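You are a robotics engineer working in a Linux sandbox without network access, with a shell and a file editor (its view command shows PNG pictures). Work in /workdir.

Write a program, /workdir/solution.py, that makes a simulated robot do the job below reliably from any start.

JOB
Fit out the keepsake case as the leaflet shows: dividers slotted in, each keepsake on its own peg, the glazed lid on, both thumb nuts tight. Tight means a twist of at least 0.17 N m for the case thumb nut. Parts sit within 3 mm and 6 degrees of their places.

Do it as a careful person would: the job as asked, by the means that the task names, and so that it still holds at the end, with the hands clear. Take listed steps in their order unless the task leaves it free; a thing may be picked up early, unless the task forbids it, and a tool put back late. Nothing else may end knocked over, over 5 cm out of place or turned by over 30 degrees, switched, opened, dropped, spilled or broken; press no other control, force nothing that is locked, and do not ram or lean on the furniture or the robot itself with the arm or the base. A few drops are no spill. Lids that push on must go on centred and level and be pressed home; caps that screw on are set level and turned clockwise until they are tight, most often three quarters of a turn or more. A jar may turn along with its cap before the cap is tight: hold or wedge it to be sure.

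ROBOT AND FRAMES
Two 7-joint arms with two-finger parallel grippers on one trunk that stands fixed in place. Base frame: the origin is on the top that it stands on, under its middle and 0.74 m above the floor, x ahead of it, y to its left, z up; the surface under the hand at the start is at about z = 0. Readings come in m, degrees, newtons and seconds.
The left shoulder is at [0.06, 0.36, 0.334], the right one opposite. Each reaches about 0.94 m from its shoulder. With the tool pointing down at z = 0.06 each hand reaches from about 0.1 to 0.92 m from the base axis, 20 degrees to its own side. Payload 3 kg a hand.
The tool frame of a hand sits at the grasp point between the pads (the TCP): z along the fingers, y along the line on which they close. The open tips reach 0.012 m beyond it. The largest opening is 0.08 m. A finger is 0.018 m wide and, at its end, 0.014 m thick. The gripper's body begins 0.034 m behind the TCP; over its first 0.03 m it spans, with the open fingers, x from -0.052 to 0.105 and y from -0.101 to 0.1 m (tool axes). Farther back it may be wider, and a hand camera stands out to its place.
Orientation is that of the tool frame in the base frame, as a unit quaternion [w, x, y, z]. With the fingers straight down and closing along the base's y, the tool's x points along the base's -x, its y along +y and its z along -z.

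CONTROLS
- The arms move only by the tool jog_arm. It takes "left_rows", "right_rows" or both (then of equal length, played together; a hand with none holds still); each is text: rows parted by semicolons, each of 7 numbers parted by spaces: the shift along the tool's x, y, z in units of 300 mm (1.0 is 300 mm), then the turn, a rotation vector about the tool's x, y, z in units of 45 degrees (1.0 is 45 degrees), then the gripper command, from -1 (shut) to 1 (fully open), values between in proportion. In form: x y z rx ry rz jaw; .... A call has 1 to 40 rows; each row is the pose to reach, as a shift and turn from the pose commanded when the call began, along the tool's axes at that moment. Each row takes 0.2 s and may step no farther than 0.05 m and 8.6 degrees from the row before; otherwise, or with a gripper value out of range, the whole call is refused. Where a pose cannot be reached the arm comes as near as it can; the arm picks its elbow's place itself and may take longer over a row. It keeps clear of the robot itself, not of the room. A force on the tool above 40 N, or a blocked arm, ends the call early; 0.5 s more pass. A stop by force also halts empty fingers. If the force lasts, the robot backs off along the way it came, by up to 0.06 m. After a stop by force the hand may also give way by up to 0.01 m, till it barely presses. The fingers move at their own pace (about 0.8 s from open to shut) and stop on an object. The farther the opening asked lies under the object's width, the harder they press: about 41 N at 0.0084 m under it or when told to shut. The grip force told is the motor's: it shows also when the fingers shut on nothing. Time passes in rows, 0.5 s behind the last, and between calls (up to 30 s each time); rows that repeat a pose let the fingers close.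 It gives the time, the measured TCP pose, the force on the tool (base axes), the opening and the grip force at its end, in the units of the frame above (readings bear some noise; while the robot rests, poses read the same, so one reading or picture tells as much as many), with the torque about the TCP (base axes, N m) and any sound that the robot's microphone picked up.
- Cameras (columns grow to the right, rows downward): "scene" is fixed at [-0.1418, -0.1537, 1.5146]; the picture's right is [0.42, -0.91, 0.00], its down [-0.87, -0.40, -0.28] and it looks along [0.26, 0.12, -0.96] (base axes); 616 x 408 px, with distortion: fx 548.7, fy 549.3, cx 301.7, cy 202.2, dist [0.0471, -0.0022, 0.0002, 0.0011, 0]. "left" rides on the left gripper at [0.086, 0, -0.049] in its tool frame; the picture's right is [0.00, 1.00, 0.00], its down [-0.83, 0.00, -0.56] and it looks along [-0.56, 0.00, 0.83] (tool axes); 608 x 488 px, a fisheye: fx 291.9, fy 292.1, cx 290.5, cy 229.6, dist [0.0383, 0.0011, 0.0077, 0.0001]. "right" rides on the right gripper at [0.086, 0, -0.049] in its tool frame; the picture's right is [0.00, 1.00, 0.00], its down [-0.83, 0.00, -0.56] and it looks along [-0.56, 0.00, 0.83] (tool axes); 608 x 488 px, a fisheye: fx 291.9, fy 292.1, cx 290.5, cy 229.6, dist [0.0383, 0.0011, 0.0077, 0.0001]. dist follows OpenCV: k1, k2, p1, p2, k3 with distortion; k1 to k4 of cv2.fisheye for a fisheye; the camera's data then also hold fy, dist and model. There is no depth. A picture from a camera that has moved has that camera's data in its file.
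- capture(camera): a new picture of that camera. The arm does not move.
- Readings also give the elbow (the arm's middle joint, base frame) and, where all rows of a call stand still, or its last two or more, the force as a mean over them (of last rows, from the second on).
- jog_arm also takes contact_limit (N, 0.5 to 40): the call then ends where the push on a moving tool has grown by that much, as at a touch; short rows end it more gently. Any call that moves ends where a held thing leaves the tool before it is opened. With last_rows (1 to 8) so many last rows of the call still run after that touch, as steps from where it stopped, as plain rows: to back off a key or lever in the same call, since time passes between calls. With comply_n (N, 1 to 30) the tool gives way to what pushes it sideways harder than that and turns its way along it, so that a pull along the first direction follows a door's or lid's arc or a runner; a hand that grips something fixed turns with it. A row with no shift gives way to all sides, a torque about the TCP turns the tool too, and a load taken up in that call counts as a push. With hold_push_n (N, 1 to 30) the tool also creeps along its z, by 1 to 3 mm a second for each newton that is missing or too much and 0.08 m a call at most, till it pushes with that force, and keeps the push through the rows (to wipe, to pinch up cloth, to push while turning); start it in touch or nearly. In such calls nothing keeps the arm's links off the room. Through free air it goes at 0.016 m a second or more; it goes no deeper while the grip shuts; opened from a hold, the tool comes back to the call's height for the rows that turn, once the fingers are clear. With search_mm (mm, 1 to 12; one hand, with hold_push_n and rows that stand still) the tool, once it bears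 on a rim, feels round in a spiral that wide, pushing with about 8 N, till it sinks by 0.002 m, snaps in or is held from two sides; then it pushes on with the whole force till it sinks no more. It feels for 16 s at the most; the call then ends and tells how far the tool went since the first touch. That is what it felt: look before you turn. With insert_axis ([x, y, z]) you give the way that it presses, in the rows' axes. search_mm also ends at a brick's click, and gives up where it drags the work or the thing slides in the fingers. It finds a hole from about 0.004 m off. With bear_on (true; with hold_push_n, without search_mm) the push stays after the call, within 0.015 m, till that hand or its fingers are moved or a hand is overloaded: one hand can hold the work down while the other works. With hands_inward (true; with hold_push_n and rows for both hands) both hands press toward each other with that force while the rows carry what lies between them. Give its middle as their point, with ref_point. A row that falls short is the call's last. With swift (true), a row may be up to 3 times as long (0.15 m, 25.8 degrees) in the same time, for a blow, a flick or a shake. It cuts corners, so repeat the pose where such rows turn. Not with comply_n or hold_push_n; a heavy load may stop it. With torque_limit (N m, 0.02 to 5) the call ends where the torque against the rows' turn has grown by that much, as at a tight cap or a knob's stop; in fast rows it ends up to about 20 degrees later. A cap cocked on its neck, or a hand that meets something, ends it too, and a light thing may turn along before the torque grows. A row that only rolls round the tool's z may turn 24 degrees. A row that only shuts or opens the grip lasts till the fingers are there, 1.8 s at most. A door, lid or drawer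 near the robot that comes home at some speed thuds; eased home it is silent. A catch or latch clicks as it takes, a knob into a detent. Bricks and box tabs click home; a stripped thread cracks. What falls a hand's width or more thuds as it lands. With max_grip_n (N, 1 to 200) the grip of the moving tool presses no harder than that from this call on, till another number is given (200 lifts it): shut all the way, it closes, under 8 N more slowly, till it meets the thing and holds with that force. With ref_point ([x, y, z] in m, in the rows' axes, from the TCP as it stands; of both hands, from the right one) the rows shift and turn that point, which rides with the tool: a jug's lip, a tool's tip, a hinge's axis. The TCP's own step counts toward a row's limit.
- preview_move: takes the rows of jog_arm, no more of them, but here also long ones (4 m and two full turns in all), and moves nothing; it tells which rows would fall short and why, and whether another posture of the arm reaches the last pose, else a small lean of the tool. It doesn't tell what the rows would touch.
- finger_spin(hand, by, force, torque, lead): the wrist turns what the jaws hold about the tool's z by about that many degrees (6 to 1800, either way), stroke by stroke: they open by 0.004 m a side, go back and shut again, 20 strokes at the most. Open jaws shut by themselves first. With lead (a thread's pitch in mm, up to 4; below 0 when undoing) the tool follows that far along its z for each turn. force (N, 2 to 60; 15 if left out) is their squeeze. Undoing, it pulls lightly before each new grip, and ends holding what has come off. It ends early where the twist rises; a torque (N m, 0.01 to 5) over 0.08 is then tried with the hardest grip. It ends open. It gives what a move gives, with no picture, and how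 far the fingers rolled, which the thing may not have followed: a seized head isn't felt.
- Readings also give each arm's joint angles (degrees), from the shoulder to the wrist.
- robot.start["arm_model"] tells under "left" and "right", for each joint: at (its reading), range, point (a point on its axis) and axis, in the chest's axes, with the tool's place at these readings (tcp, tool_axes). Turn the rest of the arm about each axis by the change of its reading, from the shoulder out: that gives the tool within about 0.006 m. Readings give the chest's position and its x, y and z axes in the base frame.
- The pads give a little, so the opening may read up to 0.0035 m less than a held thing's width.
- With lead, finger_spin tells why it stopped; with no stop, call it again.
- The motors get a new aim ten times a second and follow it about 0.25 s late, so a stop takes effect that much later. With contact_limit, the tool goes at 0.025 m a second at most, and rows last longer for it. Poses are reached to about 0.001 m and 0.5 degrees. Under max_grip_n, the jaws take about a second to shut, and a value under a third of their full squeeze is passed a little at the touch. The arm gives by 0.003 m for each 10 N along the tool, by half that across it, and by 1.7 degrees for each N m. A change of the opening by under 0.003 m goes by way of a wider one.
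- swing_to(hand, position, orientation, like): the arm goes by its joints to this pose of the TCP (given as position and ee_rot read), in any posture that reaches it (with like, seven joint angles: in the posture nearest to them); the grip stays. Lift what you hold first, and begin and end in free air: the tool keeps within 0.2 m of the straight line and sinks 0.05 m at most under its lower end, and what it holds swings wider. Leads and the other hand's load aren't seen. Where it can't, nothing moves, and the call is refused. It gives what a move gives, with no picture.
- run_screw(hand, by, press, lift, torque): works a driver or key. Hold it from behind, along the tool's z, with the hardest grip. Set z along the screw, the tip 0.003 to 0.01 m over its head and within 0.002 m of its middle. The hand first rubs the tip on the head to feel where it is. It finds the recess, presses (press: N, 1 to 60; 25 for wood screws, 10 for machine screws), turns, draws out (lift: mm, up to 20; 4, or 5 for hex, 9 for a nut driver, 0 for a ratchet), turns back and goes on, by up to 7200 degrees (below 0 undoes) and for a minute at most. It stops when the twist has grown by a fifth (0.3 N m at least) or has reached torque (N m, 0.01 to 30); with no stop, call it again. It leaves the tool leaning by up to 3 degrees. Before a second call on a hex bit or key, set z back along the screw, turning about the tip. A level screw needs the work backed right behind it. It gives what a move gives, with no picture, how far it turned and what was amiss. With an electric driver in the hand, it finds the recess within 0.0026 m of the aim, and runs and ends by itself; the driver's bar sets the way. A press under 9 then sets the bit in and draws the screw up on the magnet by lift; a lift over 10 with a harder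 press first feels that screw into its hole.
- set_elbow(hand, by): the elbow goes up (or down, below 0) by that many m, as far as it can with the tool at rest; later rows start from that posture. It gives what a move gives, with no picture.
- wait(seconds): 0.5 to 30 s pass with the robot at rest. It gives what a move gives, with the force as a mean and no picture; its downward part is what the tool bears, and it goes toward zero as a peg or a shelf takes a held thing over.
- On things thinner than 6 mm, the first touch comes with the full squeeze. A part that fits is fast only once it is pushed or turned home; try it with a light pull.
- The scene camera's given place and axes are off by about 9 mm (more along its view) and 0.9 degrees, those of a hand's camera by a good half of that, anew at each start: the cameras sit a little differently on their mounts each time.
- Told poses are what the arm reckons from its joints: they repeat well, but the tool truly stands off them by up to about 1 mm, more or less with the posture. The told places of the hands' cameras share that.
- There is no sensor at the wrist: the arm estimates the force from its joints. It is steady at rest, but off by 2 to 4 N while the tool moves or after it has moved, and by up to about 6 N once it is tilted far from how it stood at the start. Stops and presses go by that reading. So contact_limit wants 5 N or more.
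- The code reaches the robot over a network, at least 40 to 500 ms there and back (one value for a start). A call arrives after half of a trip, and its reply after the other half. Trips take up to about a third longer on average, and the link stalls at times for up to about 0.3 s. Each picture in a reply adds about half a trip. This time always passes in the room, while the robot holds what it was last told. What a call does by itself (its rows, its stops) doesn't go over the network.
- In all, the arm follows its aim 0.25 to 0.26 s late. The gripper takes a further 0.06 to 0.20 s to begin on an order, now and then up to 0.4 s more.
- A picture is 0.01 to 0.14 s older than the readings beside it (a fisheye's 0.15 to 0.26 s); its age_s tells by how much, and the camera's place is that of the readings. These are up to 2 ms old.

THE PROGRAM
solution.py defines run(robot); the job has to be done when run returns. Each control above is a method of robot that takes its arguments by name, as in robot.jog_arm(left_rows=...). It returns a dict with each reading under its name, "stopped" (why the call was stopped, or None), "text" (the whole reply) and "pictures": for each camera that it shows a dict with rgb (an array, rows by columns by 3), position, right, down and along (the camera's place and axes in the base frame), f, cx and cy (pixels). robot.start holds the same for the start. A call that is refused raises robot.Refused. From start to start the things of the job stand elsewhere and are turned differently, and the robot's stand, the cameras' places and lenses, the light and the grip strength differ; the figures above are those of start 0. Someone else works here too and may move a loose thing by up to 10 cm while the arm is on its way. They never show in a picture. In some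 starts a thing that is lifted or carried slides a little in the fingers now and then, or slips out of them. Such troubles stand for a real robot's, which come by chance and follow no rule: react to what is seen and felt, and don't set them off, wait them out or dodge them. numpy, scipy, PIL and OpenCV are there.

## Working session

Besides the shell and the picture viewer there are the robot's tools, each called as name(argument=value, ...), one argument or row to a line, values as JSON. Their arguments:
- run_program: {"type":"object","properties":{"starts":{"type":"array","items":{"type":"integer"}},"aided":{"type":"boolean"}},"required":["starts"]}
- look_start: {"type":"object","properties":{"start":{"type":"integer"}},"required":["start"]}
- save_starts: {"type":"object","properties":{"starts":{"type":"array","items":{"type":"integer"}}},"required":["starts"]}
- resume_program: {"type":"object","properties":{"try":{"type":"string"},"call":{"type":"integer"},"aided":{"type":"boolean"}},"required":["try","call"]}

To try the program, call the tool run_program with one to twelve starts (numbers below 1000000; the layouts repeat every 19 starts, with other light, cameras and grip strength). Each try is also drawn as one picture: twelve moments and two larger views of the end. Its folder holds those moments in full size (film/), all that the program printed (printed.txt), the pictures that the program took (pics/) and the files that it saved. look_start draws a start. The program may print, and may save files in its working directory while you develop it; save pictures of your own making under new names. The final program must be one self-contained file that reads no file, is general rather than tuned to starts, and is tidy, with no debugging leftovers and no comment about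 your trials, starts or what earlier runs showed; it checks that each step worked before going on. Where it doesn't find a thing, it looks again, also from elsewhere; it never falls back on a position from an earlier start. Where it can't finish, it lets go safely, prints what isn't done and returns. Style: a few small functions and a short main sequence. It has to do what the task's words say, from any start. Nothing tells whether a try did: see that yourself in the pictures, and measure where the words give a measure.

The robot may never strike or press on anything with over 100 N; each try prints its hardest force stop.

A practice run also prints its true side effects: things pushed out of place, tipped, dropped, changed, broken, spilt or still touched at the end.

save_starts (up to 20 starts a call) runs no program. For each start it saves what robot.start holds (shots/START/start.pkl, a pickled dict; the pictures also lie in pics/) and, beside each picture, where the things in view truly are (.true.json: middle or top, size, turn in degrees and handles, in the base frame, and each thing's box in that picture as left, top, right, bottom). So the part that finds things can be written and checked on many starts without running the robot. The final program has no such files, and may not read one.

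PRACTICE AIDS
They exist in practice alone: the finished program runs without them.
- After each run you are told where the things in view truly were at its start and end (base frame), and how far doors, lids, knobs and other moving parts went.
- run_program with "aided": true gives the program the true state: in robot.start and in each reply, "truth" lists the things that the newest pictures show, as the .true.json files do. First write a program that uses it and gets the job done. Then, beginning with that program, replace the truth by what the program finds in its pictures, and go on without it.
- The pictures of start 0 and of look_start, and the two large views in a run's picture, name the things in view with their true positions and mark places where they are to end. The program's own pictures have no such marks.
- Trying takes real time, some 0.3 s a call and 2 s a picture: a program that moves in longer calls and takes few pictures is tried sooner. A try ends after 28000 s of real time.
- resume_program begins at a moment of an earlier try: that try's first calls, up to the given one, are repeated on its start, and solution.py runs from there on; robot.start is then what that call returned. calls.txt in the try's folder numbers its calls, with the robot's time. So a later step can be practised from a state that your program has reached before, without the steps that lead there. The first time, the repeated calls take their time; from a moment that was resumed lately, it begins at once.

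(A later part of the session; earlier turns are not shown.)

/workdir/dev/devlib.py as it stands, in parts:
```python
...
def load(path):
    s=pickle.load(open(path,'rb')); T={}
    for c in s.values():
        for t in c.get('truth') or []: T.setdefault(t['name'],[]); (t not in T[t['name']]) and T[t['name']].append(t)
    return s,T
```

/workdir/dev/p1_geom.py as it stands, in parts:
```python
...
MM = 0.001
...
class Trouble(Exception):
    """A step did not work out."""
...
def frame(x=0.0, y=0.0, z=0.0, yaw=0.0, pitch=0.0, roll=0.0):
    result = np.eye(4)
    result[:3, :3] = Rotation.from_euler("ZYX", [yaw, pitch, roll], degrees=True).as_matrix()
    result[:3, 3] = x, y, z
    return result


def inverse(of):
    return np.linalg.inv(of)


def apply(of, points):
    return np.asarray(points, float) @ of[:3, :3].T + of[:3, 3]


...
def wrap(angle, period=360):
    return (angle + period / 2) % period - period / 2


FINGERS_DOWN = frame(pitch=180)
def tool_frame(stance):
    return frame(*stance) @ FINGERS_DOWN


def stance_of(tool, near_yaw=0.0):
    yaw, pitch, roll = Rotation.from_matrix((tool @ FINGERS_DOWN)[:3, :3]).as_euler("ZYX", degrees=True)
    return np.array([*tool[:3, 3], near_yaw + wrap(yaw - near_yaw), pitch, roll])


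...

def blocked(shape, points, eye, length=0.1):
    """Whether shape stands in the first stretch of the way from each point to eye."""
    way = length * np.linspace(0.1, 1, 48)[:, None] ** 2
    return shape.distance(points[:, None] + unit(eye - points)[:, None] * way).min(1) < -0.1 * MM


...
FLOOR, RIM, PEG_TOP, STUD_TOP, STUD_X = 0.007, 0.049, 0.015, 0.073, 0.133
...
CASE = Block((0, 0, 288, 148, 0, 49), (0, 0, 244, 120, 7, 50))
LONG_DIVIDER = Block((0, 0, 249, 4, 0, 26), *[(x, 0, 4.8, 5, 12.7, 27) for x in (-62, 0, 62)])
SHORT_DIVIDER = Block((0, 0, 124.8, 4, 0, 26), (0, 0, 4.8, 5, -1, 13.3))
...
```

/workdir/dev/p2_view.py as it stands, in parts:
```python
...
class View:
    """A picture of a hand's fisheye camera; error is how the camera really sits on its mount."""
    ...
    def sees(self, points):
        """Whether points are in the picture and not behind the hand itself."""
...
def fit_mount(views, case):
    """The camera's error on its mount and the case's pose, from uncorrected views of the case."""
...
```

View /tmp/a.png

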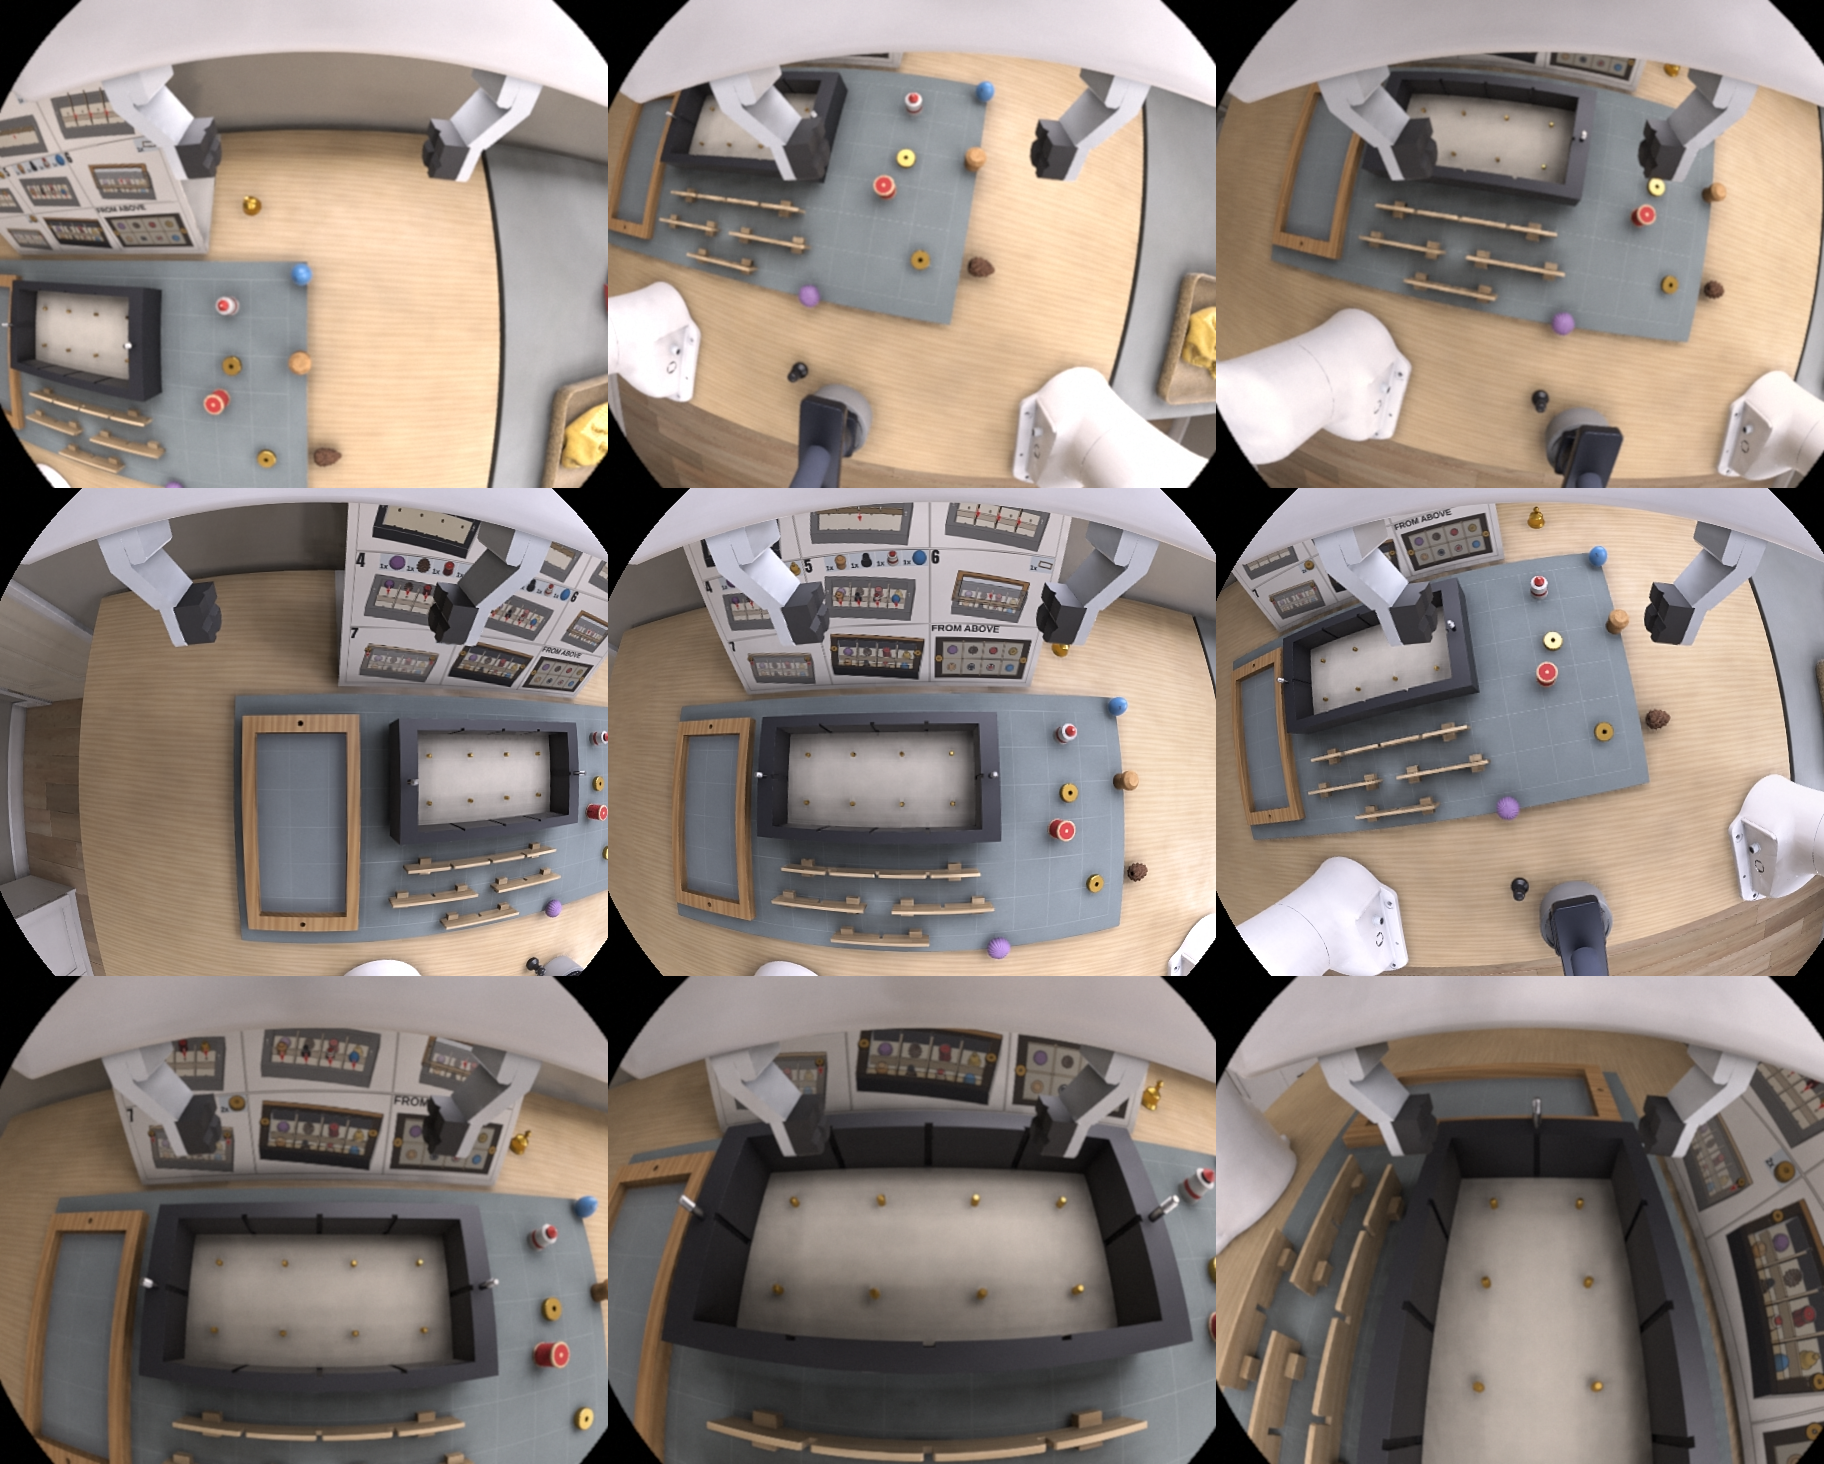

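```bash
cd /workdir; python - <<'E'
import cv2,numpy as np
ims=[cv2.resize(cv2.imread(f'shots/{i}/pics/000_scene.png'),(370,245),interpolation=cv2.INTER_AREA) for i in range(19)]
for i,m in enumerate(ims): cv2.putText(m,str(i),(5,20),0,.7,(0,255,255),2)
ims.append(ims[0]*0)
cv2.imwrite('/tmp/a.png',np.vstack([np.hstack(ims[i*5:i*5+5]) for i in range(4)]))
E
ls runs/005_start16 runs/005_start16/*; cat runs/007_start1/calls.txt | head -20
```

```text
runs/005_start16:
pics

runs/005_start16/pics:
000_left.json
000_left.png
000_right.json
000_right.png
000_scene.json
000_scene.png
1 0.8 s jog_arm
2 3.0 s jog_arm
3 4.1 s jog_arm
4 6.2 s jog_arm
5 8.9 s jog_arm
6 10.1 s wait
7 10.3 s capture
8 12.4 s jog_arm
9 13.6 s wait
10 13.8 s capture
11 15.8 s jog_arm
12 17.0 s wait
13 17.4 s capture
14 19.4 s jog_arm
15 20.7 s wait
16 20.9 s capture
17 22.3 s jog_arm
18 23.5 s wait
19 23.7 s capture
20 27.2 s jog_arm
```

View /tmp/a.png

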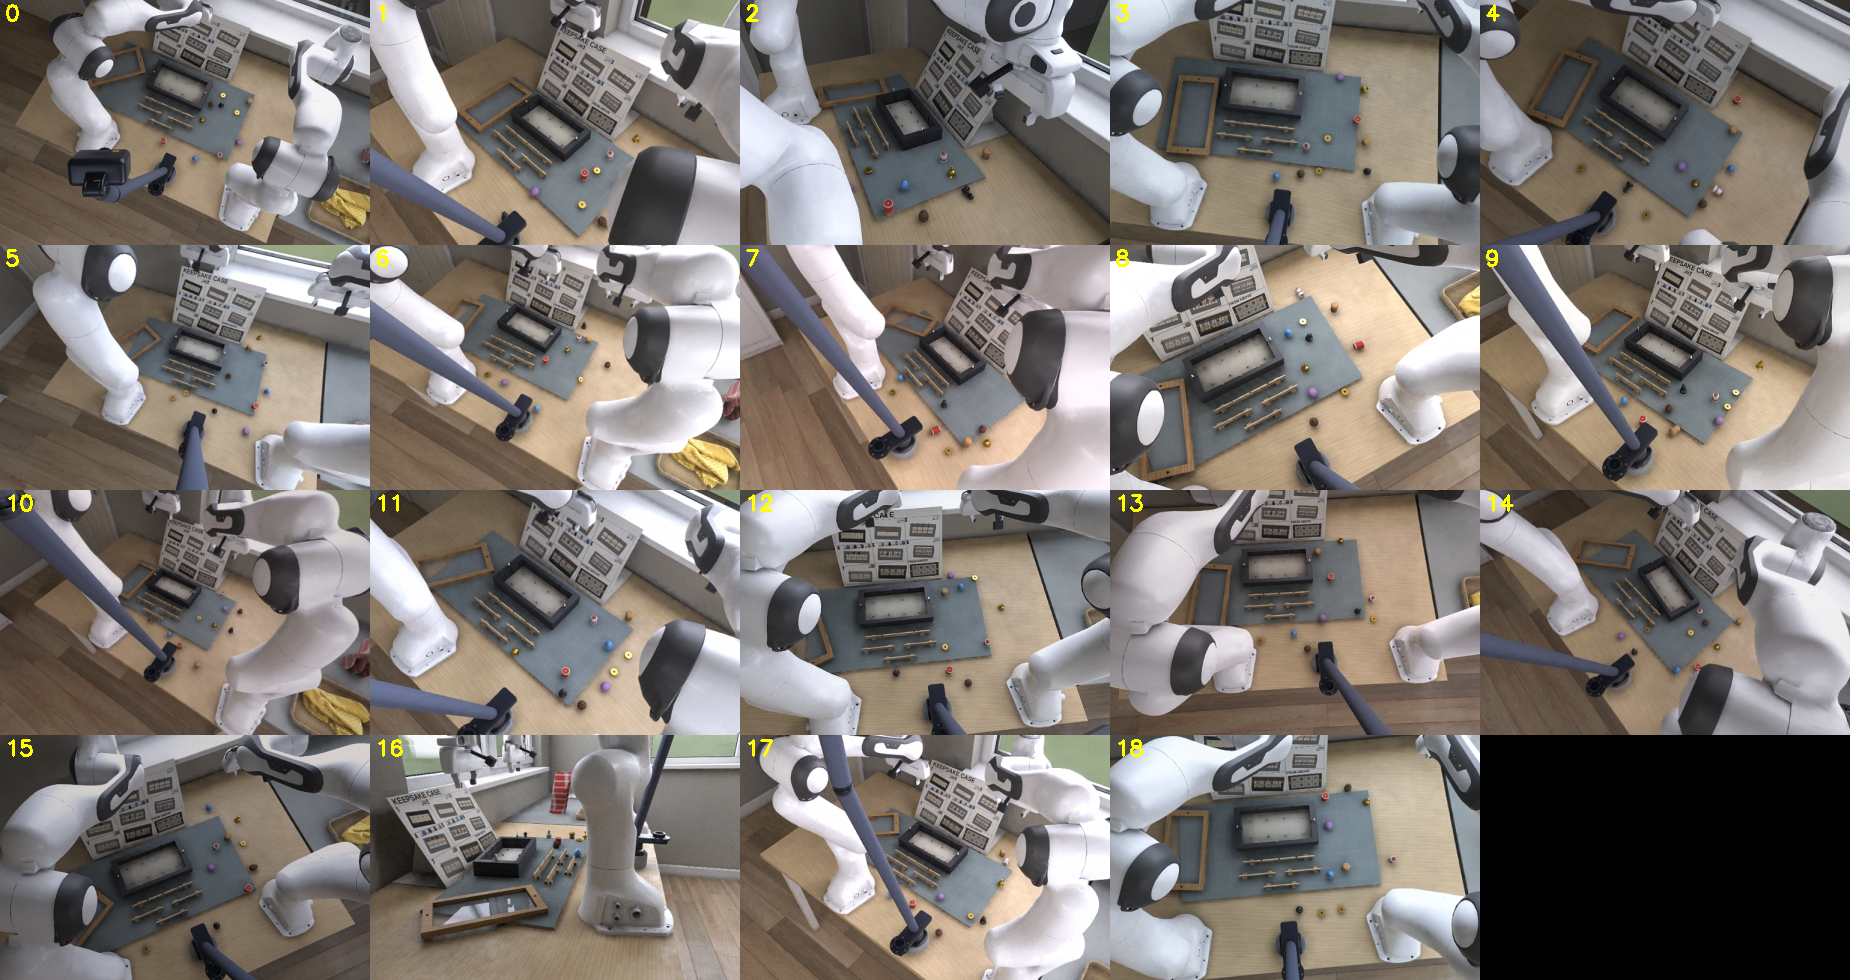

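```bash
cd /workdir/dev; cat > p3_arm.py <<'E'


# ---------------------------------------------------------------- arms

OPEN = 0.08


def rows_between(stances, step, turn):
    """Stances along straight lines through the given ones, no farther apart than step and turn."""
    rows = []
    for start, end in itertools.pairwise(np.array(stances, float)):
        count = np.ceil(max(1, np.linalg.norm((end - start)[:3]) / step, np.abs(end - start)[3:].sum() / turn))
        rows.extend(np.linspace(start, end, int(count) + 1)[1:])
    return rows


def raised(stance, by):
    return stance + [0, 0, by, 0, 0, 0]


class Arm:
    """One arm: where it is, how it moves, and what its camera sees."""

    def __init__(self, robot, side):
        self.robot, self.side = robot, side
        self.sign = 1 if side == "left" else -1
        self.shoulder = np.array(robot.start["arm_model"][side]["point"][0][:2])
        self.gap, self.mount = OPEN, np.eye(4)
        self.read(robot.start)

    def read(self, reply):
        w, *xyz = reply[self.side + "_ee_rot"]
        self.tool = frame(*reply[self.side + "_position"])
        self.tool[:3, :3] = Rotation.from_quat([*xyz, w]).as_matrix()
        self.at = self.stance(self.tool)
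        self.opening = reply[self.side + "_opening"]
        self.force = np.array(reply[self.side + "_contact_force"])
        return reply

    def polar(self, point):
        x, y = point[:2] - self.shoulder
        return np.array([np.hypot(x, y), np.degrees(np.arctan2(y, x))])

    def easy_yaw(self, point):
        """The yaw at which the wrist is in the middle of its range."""
        return self.polar(point)[1] - 45 * self.sign

    def stance(self, tool):
        return stance_of(tool, self.easy_yaw(tool[:3, 3]))

    def text(self, rows):
        moves = [inverse(self.tool) @ tool_frame(row) for row in rows]
        numbers = [(*move[:3, 3] / 0.3, *Rotation.from_matrix(move[:3, :3]).as_rotvec(degrees=True) / 45,
                    2 * self.gap / OPEN - 1) for move in moves]
        return {self.side + "_rows": "; ".join(" ".join(f"{value:.6f}" for value in row) for row in numbers)}

    def jog(self, rows, **options):
        """Play at most 40 rows; tells whether they all ran."""
        return not self.read(self.robot.jog_arm(**self.text(rows), **options))["stopped"]

    def move(self, *stances, step=0.04, turn=8.0, **options):
        """Go in straight lines through free air."""
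        rows = rows_between([self.at, *stances], step, turn)
        for first in range(0, len(rows), 40):
            chunk = rows[first:first + 40]
            if not self.jog(chunk, **options) or np.linalg.norm((self.at - chunk[-1])[:3]) > 5 * MM:
                raise Trouble(f"the {self.side} hand did not get through")

    def arc(self, start, end):
        """Stances from start to end that swing round the shoulder."""
        ends = [np.r_[self.polar(stance), stance[2:]] for stance in (start, end)]
        count = int(np.linalg.norm((end - start)[:3]) / 0.038) + 2
        return [np.r_[self.shoulder + apply(frame(yaw=azimuth), [radius, 0, 0])[:2], rest]
                for radius, azimuth, *rest in np.linspace(*ends, count)]

    def reaches(self, stances):
        rows = rows_between([self.at, *stances], 0.1, 25)
        return "every row is in reach" in self.robot.preview_move(**self.text(rows[:40]))

    def grip(self, gap, force=200):
        self.gap = float(np.clip(gap, 0, OPEN))
        self.jog([self.at] * 3, max_grip_n=force)

    def look(self):
        self.read(self.robot.wait(seconds=0.5))
        return View(self.robot.capture(camera=self.side)["pictures"][self.side], self.opening, self.mount)
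E
cat > hook.py <<'E'


# ---------------------------------------------------------------- DEV ONLY
import pickle, time
np.set_printoptions(precision=4, suppress=True, linewidth=200)
def P(T): return np.r_[T[:3,3]*1000,Rotation.from_matrix(T[:3,:3]).as_euler('ZYX',degrees=True)].round(2)
def true_pose(t): return frame(*t['centre'][:2],t['foot_top_z'][0],t['yaw'])
class Spy:
    def __init__(s, robot):
        s.r=robot; s.start=robot.start; s.Refused=robot.Refused; s.n=0; s.shots={}; s.last=robot.start; s.truth={}; s.note(robot.start); s.loud=False
    def note(s,r):
        names={t['name'] for t in r.get('truth') or []}
        for n in names: s.truth[n]=[t for t in r['truth'] if t['name']==n]
    def __getattr__(s,name):
        def call(**kw):
            r=getattr(s.r,name)(**kw); s.n+=1
            if name=='capture':
                h=kw['camera']; c=dict(r['pictures'][h]); c.update(truth=r.get('truth'),hand=h,opening=s.last.get(h+'_opening'),call=s.n)
                s.shots[len(s.shots)]=c; s.note(r)
            elif name!='preview_move':
                s.last=r
                extra=[l for l in r['text'].split('\n') if l.strip() and not l.startswith(('left_','right_','chest','time_s','truth'))]
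                if extra or r['stopped']: print('   #%d %s t=%.0f'%(s.n,name,r['time_s']),r['stopped'],extra)
            elif 'every row is in reach' not in r and s.loud: print('   #%d preview'%s.n,r['text'][:300])
            return r
        return call
    def dump(s,**more):
        for c in s.shots.values(): c['rgb']=cv2.imencode('.png',c['rgb'])[1]
        pickle.dump(dict(shots=s.shots,**more),open('shots.pkl','wb'))
E
cat > mk.sh <<'E'
#!/bin/bash
# mk.sh test.py : build solution.py from modules + dev hook + test
cd /workdir/dev; cat p[0-9]_*.py hook.py "$@" > ../solution.py; python -c "import ast;ast.parse(open('../solution.py').read())"
E
chmod +x mk.sh
python - <<'E'
s=open('p1_geom.py').read()
s=s.replace('''def blocked(shape''','''class Assembly:
    """Shapes that belong together, each with its frame."""

    def __init__(self, *members):
        self.members = members

    def distance(self, points):
        return np.min([shape.distance(apply(inverse(pose), points)) for shape, pose in self.members], axis=0)

    def edges(self, eye):
        each = [(pose, *shape.edges(apply(inverse(pose), eye))) for shape, pose in self.members]
        return (np.vstack([apply(pose, points) for pose, points, _ in each]),
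                np.vstack([tangents @ pose[:3, :3].T for pose, _, tangents in each]))


def blocked(shape''')
open('p1_geom.py','w').write(s)
s=open('devlib.py').read()
s+='''
def loadrun(run):
    d=pickle.load(open(f'{D}/../runs/{run}/shots.pkl','rb'))
    for c in d['shots'].values(): c['rgb']=cv2.imdecode(c['rgb'],1)
    return d
'''
open('devlib.py','w').write(s)
E
cat > x1.py <<'E'
def calibrate(arm, case):
    x,y=case[:2,3]; s=-arm.sign; views=[]
    for p in [(x+.04,y,.2,0,15,0),(x+.01,y,.115,0,10,0),(x,y+s*.045,.125,s*90,0,0),(x,y-s*.045,.125,-s*70,0,0)]:
        arm.move(np.array(p)); views.append(arm.look())
    arm.mount,f=fit_mount(views,case); print('mount',P(arm.mount),P(f.pose),f[1:])
    return f.pose
def run(robot):
    robot=Spy(robot); L,R=Arm(robot,'left'),Arm(robot,'right')
    try: main(robot,L,R)
    except Exception:
        import traceback; print(traceback.format_exc())
    robot.dump(mount=dict(left=L.mount,right=R.mount))
def main(robot,L,R):
    case=true_pose(robot.truth['keepsake case'][0]); T=dict(robot.truth)
    for a in (L,R):
        a.move(raised(a.at,.36-a.at[2])); a.move(np.array([.40,a.sign*.55,.38,0,0,0]))
    case=calibrate(R,case)
    jobs=[(LONG_DIVIDER,true_pose(T['long divider'][0]),frame(z=FLOOR),0.0,90)]+[(SHORT_DIVIDER,true_pose(t),frame(x,0,FLOOR,90),0.02,0) for t,x in zip(T['short divider'],(-.062,.062,0))]
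    for shape,pose,goal,off,yaw in jobs:
        print('=====',robot.n,len(robot.shots))
        g=pose@frame(-off,0,0.026,180)   # camera toward -y
        st=R.stance(g@FINGERS_DOWN); R.gap=.024
        R.move(raised(R.at,.14-R.at[2])); R.move(*R.arc(R.at,raised(st,.14-st[2])),raised(st,.05))
        f=fit(shape,pose,[R.look()],(1,2,.5),(1,.3,1)); print('pick fit',P(f.pose),f[1:]); pose=f.pose
        g=pose@frame(-off,0,0.026,180); st=R.stance(g@FINGERS_DOWN); st[4:]=0
        R.move(st,step=.02); R.grip(0); print('gripped',R.opening,R.force,R.at)
        held=inverse(R.tool)@pose
        R.move(raised(R.at,.03),step=.01); R.move(raised(R.at,.08))
        v=R.look(); nominal=FINGERS_DOWN@frame(yaw=180)@frame(off,0,-0.026)
        f=fit(shape,v.tool@nominal,[v],(1,.5,.5),(.5,.5,.5)); held=inverse(v.tool)@f.pose; print('in hand',P(inverse(nominal)@held),f[1:],R.opening)
        opts=[case@goal@frame(yaw=k)@frame(z=.048) for k in (0,180)]
        want=min(opts,key=lambda w:abs(wrap(R.stance(w@inverse(held))[3]-yaw))); goal=inverse(case)@want
        st=R.stance(want@inverse(held))
        R.move(*R.arc(R.at,raised(st,.14-st[2])),st)
        for i in range(4):
            v=R.look()
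            f=fit(shape,v.tool@held,[v],(1,.5,.3),(.5,.3,.5),(3,1)); held=inverse(v.tool)@f.pose
            c=fit(CASE,case,[v],(2,2,.5),(.15,.15,.5),in_front=[(shape,f.pose)]); case=c.pose
            e=inverse(case@goal)@f.pose; print('hover',i,'err',P(e),'case',P(case),c[1:],'held',P(inverse(nominal)@held),f[1:])
            if np.abs(P(e)[:2]).max()<.12 and abs(P(e)[3])<.06: break
            R.move(R.stance(case@goal@inverse(f.pose)@R.tool))
        top=R.at.copy(); st=raised(top,-.012)
        ok=R.jog(rows_between([top,st],.001,8)); print('entry',ok,(R.at-st)*[1e3,1e3,1e3,1,1,1],R.force)
        R.look()
        if R.at[2]-st[2]>.002:
            R.move(raised(R.at,.003))
            ok=R.jog([R.at]*2,hold_push_n=8,search_mm=2); print('search',ok,(R.at-st)*[1e3,1e3,1e3,1,1,1],R.force)
            R.look()
        st=raised(R.at,top[2]-.048-.001-R.at[2])
        ok=R.jog(rows_between([R.at,st],.0015,8),contact_limit=15); print('down',ok,(R.at-st)*[1e3,1e3,1e3,1,1,1],R.force)
        R.look()
        R.grip(.016); R.move(raised(R.at,.07)); v=R.look()
        c=fit(CASE,case,[v],(2,2,.5),(.15,.15,.5)); print('case after',P(c.pose),c[1:]); case=c.pose
        print(robot.truth.get('long divider'),robot.truth.get('short divider'))
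E
./mk.sh x1.py
```

```text
(no output)
```

run_program(
  starts=[0],
  aided=true,
)

```text
start 0: the program ran to its end; ended at 188 s after 148 calls; force stops 0; side effects: none; picture: runs/008_start0/film.png
truly, at the start (base frame, m): keepsake case middle [0.407, 0.115, 0.046], turned -90.0 degrees; long divider middle [0.289, 0.115, 0.022], turned -90.0 degrees; short divider middle [0.242, 0.195, 0.022], turned -90.0 degrees; short divider middle [0.242, 0.035, 0.022], turned -90.0 degrees; short divider middle [0.197, 0.115, 0.022], turned -90.0 degrees; urchin shell middle [0.271, -0.251, 0.011], turned 7.0 degrees; pine cone middle [0.385, -0.061, 0.028], turned -73.0 degrees; thread reel middle [0.131, 0.072, 0.016], turned 82.0 degrees; table bell middle [0.297, -0.053, 0.027], turned -177.0 degrees; bottle cork middle [0.472, -0.221, 0.027], turned -78.0 degrees; chess pawn middle [0.402, -0.107, 0.028], turned -66.0 degrees; toy lighthouse middle [0.176, -0.193, 0.028], turned -145.0 degrees; painted egg middle [0.115, -0.097, 0.017], turned 172.0 degrees; glazed case lid middle [0.368, 0.452, 0.017], turned -50.0 degrees; case thumb nut middle [0.453, -0.095, 0.014], turned 23.0 degrees; case thumb nut middle [0.4, -0.189, 0.014], turned -60.0 degrees
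truly, at the end (base frame, m): keepsake case middle [0.407, 0.115, 0.046], turned -90.0 degrees; long divider middle [0.407, 0.115, 0.03], turned -90.0 degrees; short divider middle [0.407, 0.177, 0.03], turned 180.0 degrees; short divider middle [0.408, 0.053, 0.03], turned -180.0 degrees; short divider middle [0.407, 0.115, 0.03], turned -180.0 degrees; urchin shell middle [0.271, -0.251, 0.011], turned 7.0 degrees; pine cone middle [0.385, -0.061, 0.028], turned -72.0 degrees; thread reel middle [0.131, 0.072, 0.016], turned 82.0 degrees; table bell middle [0.297, -0.053, 0.027], turned -177.0 degrees; bottle cork middle [0.472, -0.221, 0.027], turned -78.0 degrees; chess pawn middle [0.402, -0.107, 0.028], turned -66.0 degrees; toy lighthouse middle [0.176, -0.193, 0.028], turned -145.0 degrees; painted egg middle [0.115, -0.097, 0.017], turned 172.0 degrees; glazed case lid middle [0.368, 0.452, 0.017], turned -49.0 degrees; case thumb nut middle [0.453, -0.095, 0.014], turned 23.0 degrees; case thumb nut middle [0.4, -0.189, 0.014], turned -60.0 degrees
out the tool's z of: [100.0, -300.0]"]
hover 0 err [-0.03  0.47  0.89 -0.17  0.15  0.07] case [407.23 114.91   9.07 -90.     0.1   -0.02] (np.float64(0.8383838383838383), 198) held [-0.75 -0.2  -0.2  -0.16  0.34  0.39] (np.float64(0.8181818181818182), 66)
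   #129 jog_arm t=166 None ["right joints allow a turn about the tool's z of: [100.0, -300.0]"]
hover 1 err [ 0.08 -0.08 -0.36 -0.23  0.09  0.1 ] case [407.34 114.81   9.13 -89.99   0.08  -0.03] (np.float64(0.8527918781725888), 197) held [-0.7  -0.2  -0.17 -0.21  0.28  0.44] (np.float64(0.8787878787878788), 66)
   #132 jog_arm t=168 None ["right joints allow a turn about the tool's z of: [100.0, -300.0]"]
hover 2 err [ 0.15  0.01 -0.31  0.39 -0.15 -0.27] case [407.26 114.68   9.21 -90.01   0.07  -0.02] (np.float64(0.8274111675126904), 197) held [-0.68 -0.2  -0.14 -0.1   0.24  0.53] (np.float64(0.8208955223880597), 67)
   #135 jog_arm t=170 None ["right joints allow a turn about the tool's z of: [100.0, -300.0]"]
hover 3 err [ 0.    0.    0.64 -0.17  0.02  0.18] case [407.21 114.84   9.21 -90.02   0.06  -0.04] (np.float64(0.8291457286432161), 199) held [-0.64 -0.19 -0.1  -0.15  0.2   0.52] (np.float64(0.8507462686567164), 67)
   #138 jog_arm t=172 None ["right joints allow a turn about the tool's z of: [100.0, -300.0]"]
   #139 jog_arm t=176 None ["right joints allow a turn about the tool's z of: [100.0, -300.0]"]
entry True [-0.2    -0.3     0.      0.1146 -0.0003  0.0002] [-1.8  0.9  0. ]
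   #142 jog_arm t=182 None ["right joints allow a turn about the tool's z of: [100.0, -300.0]"]
down True [0.6    0.4    2.8    0.0007 0.2292 0.0005] [-1.8 -3.2  6.7]
   #145 jog_arm t=185 None ["right joints allow a turn about the tool's z of: [100.0, -300.0]"]
   #146 jog_arm t=186 None ["right joints allow a turn about the tool's z of: [100.0, -300.0]"]
case after [407.35 114.95   9.34 -89.98   0.01  -0.03] (np.float64(0.8812785388127854), 219)
[{'name': 'long divider', 'centre': [0.407, 0.115, 0.03], 'size': [0.249, 0.004, 0.026], 'yaw': -90.0, 'tilt': 0, 'foot_top_z': [0.017, 0.043]}] [{'name': 'short divider', 'centre': [0.407, 0.177, 0.03], 'size': [0.125, 0.004, 0.026], 'yaw': 180.0, 'tilt': 0, 'foot_top_z': [0.017, 0.043]}, {'name': 'short divider', 'centre': [0.408, 0.053, 0.03], 'size': [0.125, 0.004, 0.026], 'yaw': -180.0, 'tilt': 0, 'foot_top_z': [0.017, 0.043]}, {'name': 'short divider', 'centre': [0.407, 0.115, 0.03], 'size': [0.125, 0.004, 0.026], 'yaw': -180.0, 'tilt': 0, 'foot_top_z': [0.017, 0.043]}]
```

```bash
cd /workdir; grep -v "joints allow a turn about the tool's z of: \[[-0-9., ]*\]\"\]$" runs/008_start0/printed.txt | sed 's/np.float64//g' | cut -c1-220; grep -c . runs/008_start0/printed.txt; grep '#' runs/008_start0/printed.txt | grep -v "None \[\"[a-z]* joints allow[^\"]*\"\]" | head
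```

```text
mount [ 3.27 -2.87 -3.75 -0.6   0.37  0.22] [407.02 114.92   9.11 -90.07   0.     0.  ] ((0.9359116022099447), 905)
===== 16 4
pick fit [289.26 114.56   8.96 -90.18  -0.1    0.39] ((1.0), 125)
gripped 0.0034 [-0.1  0.  -0.4] [ 0.2892  0.115   0.0355 89.8379  0.      0.    ]
in hand [-0.01  0.22 -0.25  0.18  0.25  1.08] ((0.7924528301886793), 53) 0.0034
hover 0 err [ 0.49  0.67  1.02 -0.3  -0.01  0.26] case [407.08 115.2    9.25 -90.11   0.06  -0.01] ((0.9813664596273292), 161) held [-0.01  0.38 -0.32  0.16  0.33  1.43] ((0.8867924528301887), 53)
hover 1 err [-0.39  0.35 -0.1   0.17  0.06  0.35] case [406.98 115.27   9.22 -90.1    0.1   -0.03] ((0.9575757575757575), 165) held [-0.01  0.43 -0.4   0.13  0.41  1.5 ] ((0.9411764705882353), 51)
hover 2 err [-0.32 -0.74 -0.29  0.18 -0.09 -0.04] case [407.06 114.95   9.22 -90.11   0.1   -0.05] ((0.9325153374233128), 163) held [-0.01  0.44 -0.47  0.13  0.49  1.53] ((0.9215686274509803), 51)
hover 3 err [ 0.24  0.55 -0.4  -0.32  0.45 -0.25] case [406.94 115.08   8.97 -90.11   0.12  -0.06] ((0.968944099378882), 161) held [-0.02  0.44 -0.54  0.13  0.57  1.52] ((0.9411764705882353), 51)
entry True [ 0.3     0.4     0.3    -0.1602  0.3264 -0.325 ] [-1.1  0.6 -0.6]
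down True [ 0.      0.2     1.6    -0.0055 -0.4862 -0.0001] [0.2 0.1 4.1]
case after [406.89 115.02   9.25 -90.1    0.1   -0.05] ((0.9939024390243902), 164)
[{'name': 'long divider', 'centre': [0.407, 0.115, 0.03], 'size': [0.249, 0.004, 0.026], 'yaw': -90.0, 'tilt': 0, 'foot_top_z': [0.017, 0.043]}] [{'name': 'short divider', 'centre': [0.242, 0.195, 0.022], 'size': [0.125,
===== 49 13
pick fit [242.2  194.61   8.63 -90.15  -0.06   0.4 ] ((1.0), 102)
gripped 0.0032 [-1.2  0.6  0.7] [ 0.242   0.2143  0.034  89.5949  0.2427 -0.0818]
in hand [-0.44 -0.28 -0.09  0.07  0.22 -0.28] ((0.8805970149253731), 67) 0.0032
hover 0 err [ 0.36  0.11  0.75  0.28 -0.06  0.07] case [407.03 114.64   9.02 -90.04   0.04  -0.02] ((0.8342541436464088), 181) held [-0.55 -0.19 -0.08  0.08  0.1  -0.12] ((0.8656716417910447), 67)
hover 1 err [ 0.41  0.    0.7  -0.22 -0.16  0.1 ] case [407.31 114.72   8.88 -90.05   0.03  -0.01] ((0.8287292817679558), 181) held [-0.52 -0.18 -0.06  0.07  0.02 -0.08] ((0.8656716417910447), 67)
hover 2 err [-0.48 -0.46 -0.61 -0.22  0.22 -0.06] case [407.24 114.48   9.02 -90.05   0.02  -0.01] ((0.88268156424581), 179) held [-0.49 -0.18 -0.03  0.05 -0.01 -0.07] ((0.8805970149253731), 67)
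hover 3 err [ 0.56  0.26  0.48  0.29 -0.27  0.19] case [407.19 114.94   9.11 -90.07   0.04   0.01] ((0.856353591160221), 181) held [-0.48 -0.17 -0.01  0.06 -0.04 -0.02] ((0.835820895522388), 67)
entry True [-0.4    -0.2    -1.2     0.      0.1146 -0.0002] [0.1 0.2 0. ]
down True [-0.1     0.7     1.     -0.1147  0.1149  0.1145] [-0.8 -0.7  1. ]
case after [406.92 114.67   9.04 -90.02   0.04   0.01] ((0.8527918781725888), 197)
[{'name': 'long divider', 'centre': [0.407, 0.115, 0.03], 'size': [0.249, 0.004, 0.026], 'yaw': -90.0, 'tilt': 0, 'foot_top_z': [0.017, 0.043]}] [{'name': 'short divider', 'centre': [0.407, 0.177, 0.03], 'size': [0.125, 
===== 82 22
pick fit [242.    34.7    8.56 -90.14  -0.04   0.06] ((1.0), 103)
gripped 0.0032 [-1.2  0.1  0.3] [ 0.2426  0.0551  0.0345 90.     -0.     -0.1621]
in hand [ 0.35  0.26 -0.13 -0.09 -0.12  0.78] ((0.803030303030303), 66) 0.0032
hover 0 err [-0.31  0.81  0.69 -0.23  0.05  0.01] case [407.11 114.73   9.2  -90.05   0.14  -0.01] ((0.8636363636363636), 198) held [-0.13 -0.14 -0.11 -0.09 -0.08  0.77] ((0.746268656716418), 67)
hover 1 err [ 0.09 -0.07 -0.41 -0.25  0.08 -0.05] case [407.1  114.66   9.17 -90.01   0.12  -0.01] ((0.8442211055276382), 199) held [-0.15 -0.13 -0.12 -0.1  -0.05  0.71] ((0.7727272727272727), 66)
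hover 2 err [ 0.1  -0.13 -0.4  -0.27  0.1  -0.12] case [407.1  114.64   9.16 -90.     0.14  -0.01] ((0.8693467336683417), 199) held [-0.15 -0.16 -0.13 -0.1  -0.02  0.64] ((0.7272727272727273), 66)
hover 3 err [ 0.16 -0.11  0.57  0.28  0.15 -0.13] case [407.17 114.66   9.2  -90.03   0.14  -0.02] ((0.86), 200) held [-0.14 -0.2  -0.14 -0.07 -0.    0.61] ((0.7910447761194029), 67)
entry True [-0.5    -0.3     0.     -0.114   0.1152  0.    ] [-1.1 -0.4  0.1]
down True [0.6    0.8    2.6    0.1163 0.3432 0.0017] [-2.1 -1.7  7.5]
case after [407.21 114.77   9.18 -90.     0.08  -0.01] ((0.8899521531100478), 209)
[{'name': 'long divider', 'centre': [0.407, 0.115, 0.03], 'size': [0.249, 0.004, 0.026], 'yaw': -90.0, 'tilt': 0, 'foot_top_z': [0.017, 0.043]}] [{'name': 'short divider', 'centre': [0.407, 0.177, 0.03], 'size': [0.125, 
===== 115 31
pick fit [197.1  114.57   8.79 -90.18  -0.02   0.38] ((1.0), 103)
gripped 0.0032 [-0.7 -0.6 -1.2] [ 0.1971  0.1338  0.0346 89.8384  0.2435  0.2428]
in hand [-1.18 -0.01 -0.2  -0.14  0.36  0.14] ((0.7575757575757576), 66) 0.0032
hover 0 err [-0.03  0.47  0.89 -0.17  0.15  0.07] case [407.23 114.91   9.07 -90.     0.1   -0.02] ((0.8383838383838383), 198) held [-0.75 -0.2  -0.2  -0.16  0.34  0.39] ((0.8181818181818182), 66)
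hover 1 err [ 0.08 -0.08 -0.36 -0.23  0.09  0.1 ] case [407.34 114.81   9.13 -89.99   0.08  -0.03] ((0.8527918781725888), 197) held [-0.7  -0.2  -0.17 -0.21  0.28  0.44] ((0.8787878787878788), 66)
hover 2 err [ 0.15  0.01 -0.31  0.39 -0.15 -0.27] case [407.26 114.68   9.21 -90.01   0.07  -0.02] ((0.8274111675126904), 197) held [-0.68 -0.2  -0.14 -0.1   0.24  0.53] ((0.8208955223880597), 67)
hover 3 err [ 0.    0.    0.64 -0.17  0.02  0.18] case [407.21 114.84   9.21 -90.02   0.06  -0.04] ((0.8291457286432161), 199) held [-0.64 -0.19 -0.1  -0.15  0.2   0.52] ((0.8507462686567164), 67)
entry True [-0.2    -0.3     0.      0.1146 -0.0003  0.0002] [-1.8  0.9  0. ]
down True [0.6    0.4    2.8    0.0007 0.2292 0.0005] [-1.8 -3.2  6.7]
case after [407.35 114.95   9.34 -89.98   0.01  -0.03] ((0.8812785388127854), 219)
[{'name': 'long divider', 'centre': [0.407, 0.115, 0.03], 'size': [0.249, 0.004, 0.026], 'yaw': -90.0, 'tilt': 0, 'foot_top_z': [0.017, 0.043]}] [{'name': 'short divider', 'centre': [0.407, 0.177, 0.03], 'size': [0.125, 
117
```

View /workdir/runs/008_start0/film.png

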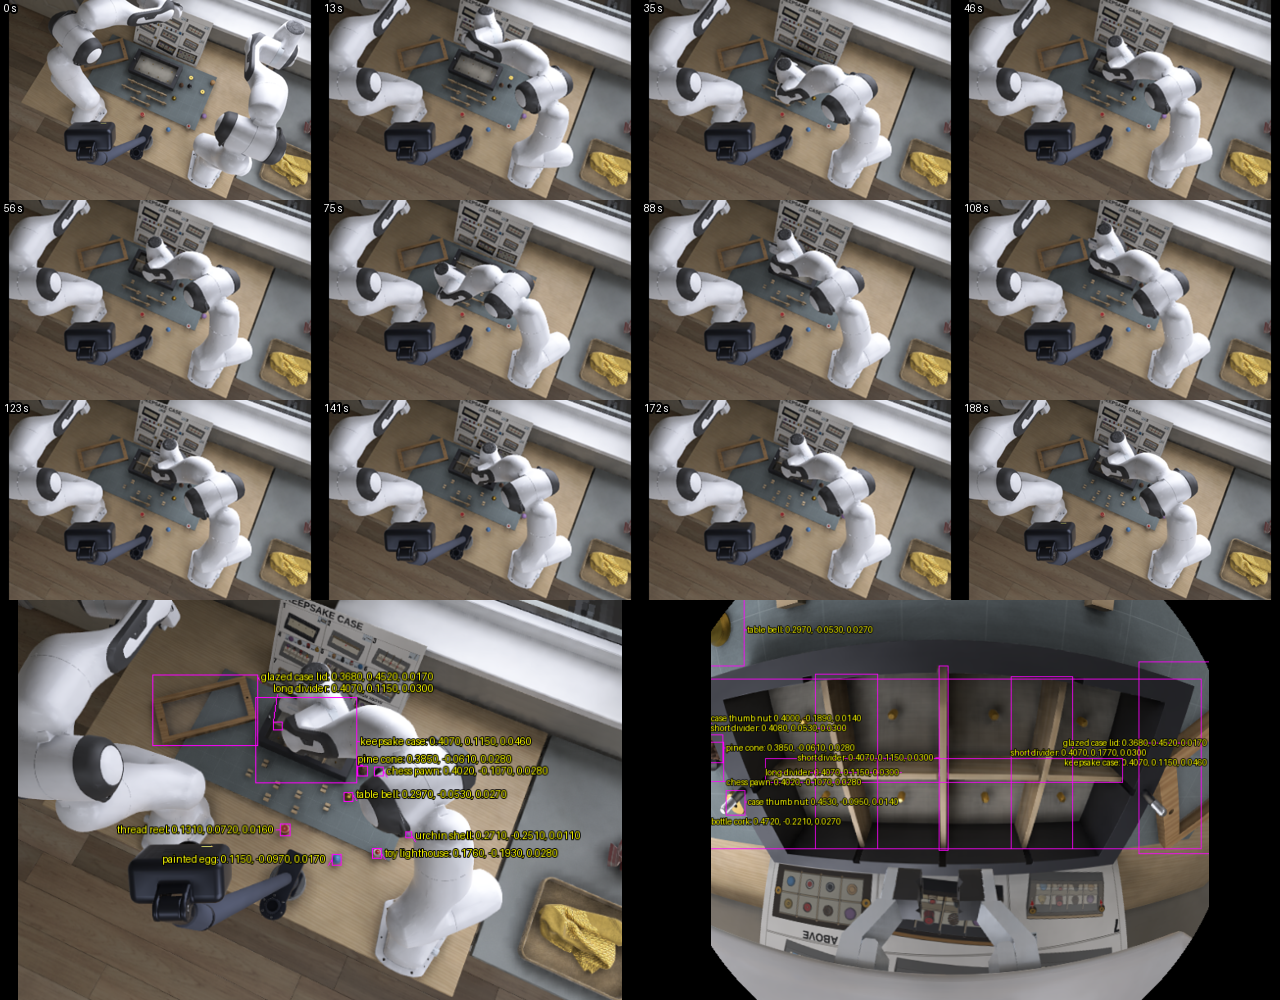

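```bash
cd /workdir/dev; sed -i "s/'time_s','truth'))\]/'time_s','truth')) and 'joints allow' not in l]/" hook.py; cat > x2.py <<'E'
def run(robot):
    robot=Spy(robot); R=Arm(robot,'right')
    aim=R.at.copy()
    def go(*rows,hold=0):
        nonlocal aim
        R.tool=tool_frame(aim); rows=rows_between([aim,*rows],.04,8); R.jog(rows+[rows[-1]]*hold); aim=rows[-1]
        return ((R.at-aim)*[1e3,1e3,1e3,1,1,1]).round(2)
    for ax,d in ((0,.0003),(1,.0003),(3,.15)):
        for s in (1,)*6+(-1,)*6:
            t=aim.copy(); t[ax]+=s*d; print(ax,s,go(t))
    home=aim.copy(); rng=np.random.default_rng(0)
    for i in range(6):
        t=home+rng.normal(size=6)*[.02,.02,0,5,0,0]+[0,0,.03,0,0,0]
        e=go(t,home); e2=go(home,hold=5); print('big',e,e2)
    for i in range(6):
        t=home+rng.normal(size=6)*[.002,.002,0,1,0,0]
        e=go(t,home); print('small',e)
    for i in range(4):
        go(raised(home,.03)); 
        for k in range(3):
            R.tool=tool_frame(aim); rows=rows_between([aim,raised(aim,-.01)],.001,8); R.jog(rows); aim=rows[-1]
            print('descent',k,((R.at-aim)*[1e3,1e3,1e3,1,1,1]).round(2))
E
./mk.sh x2.py
```

```text
(no output)
```

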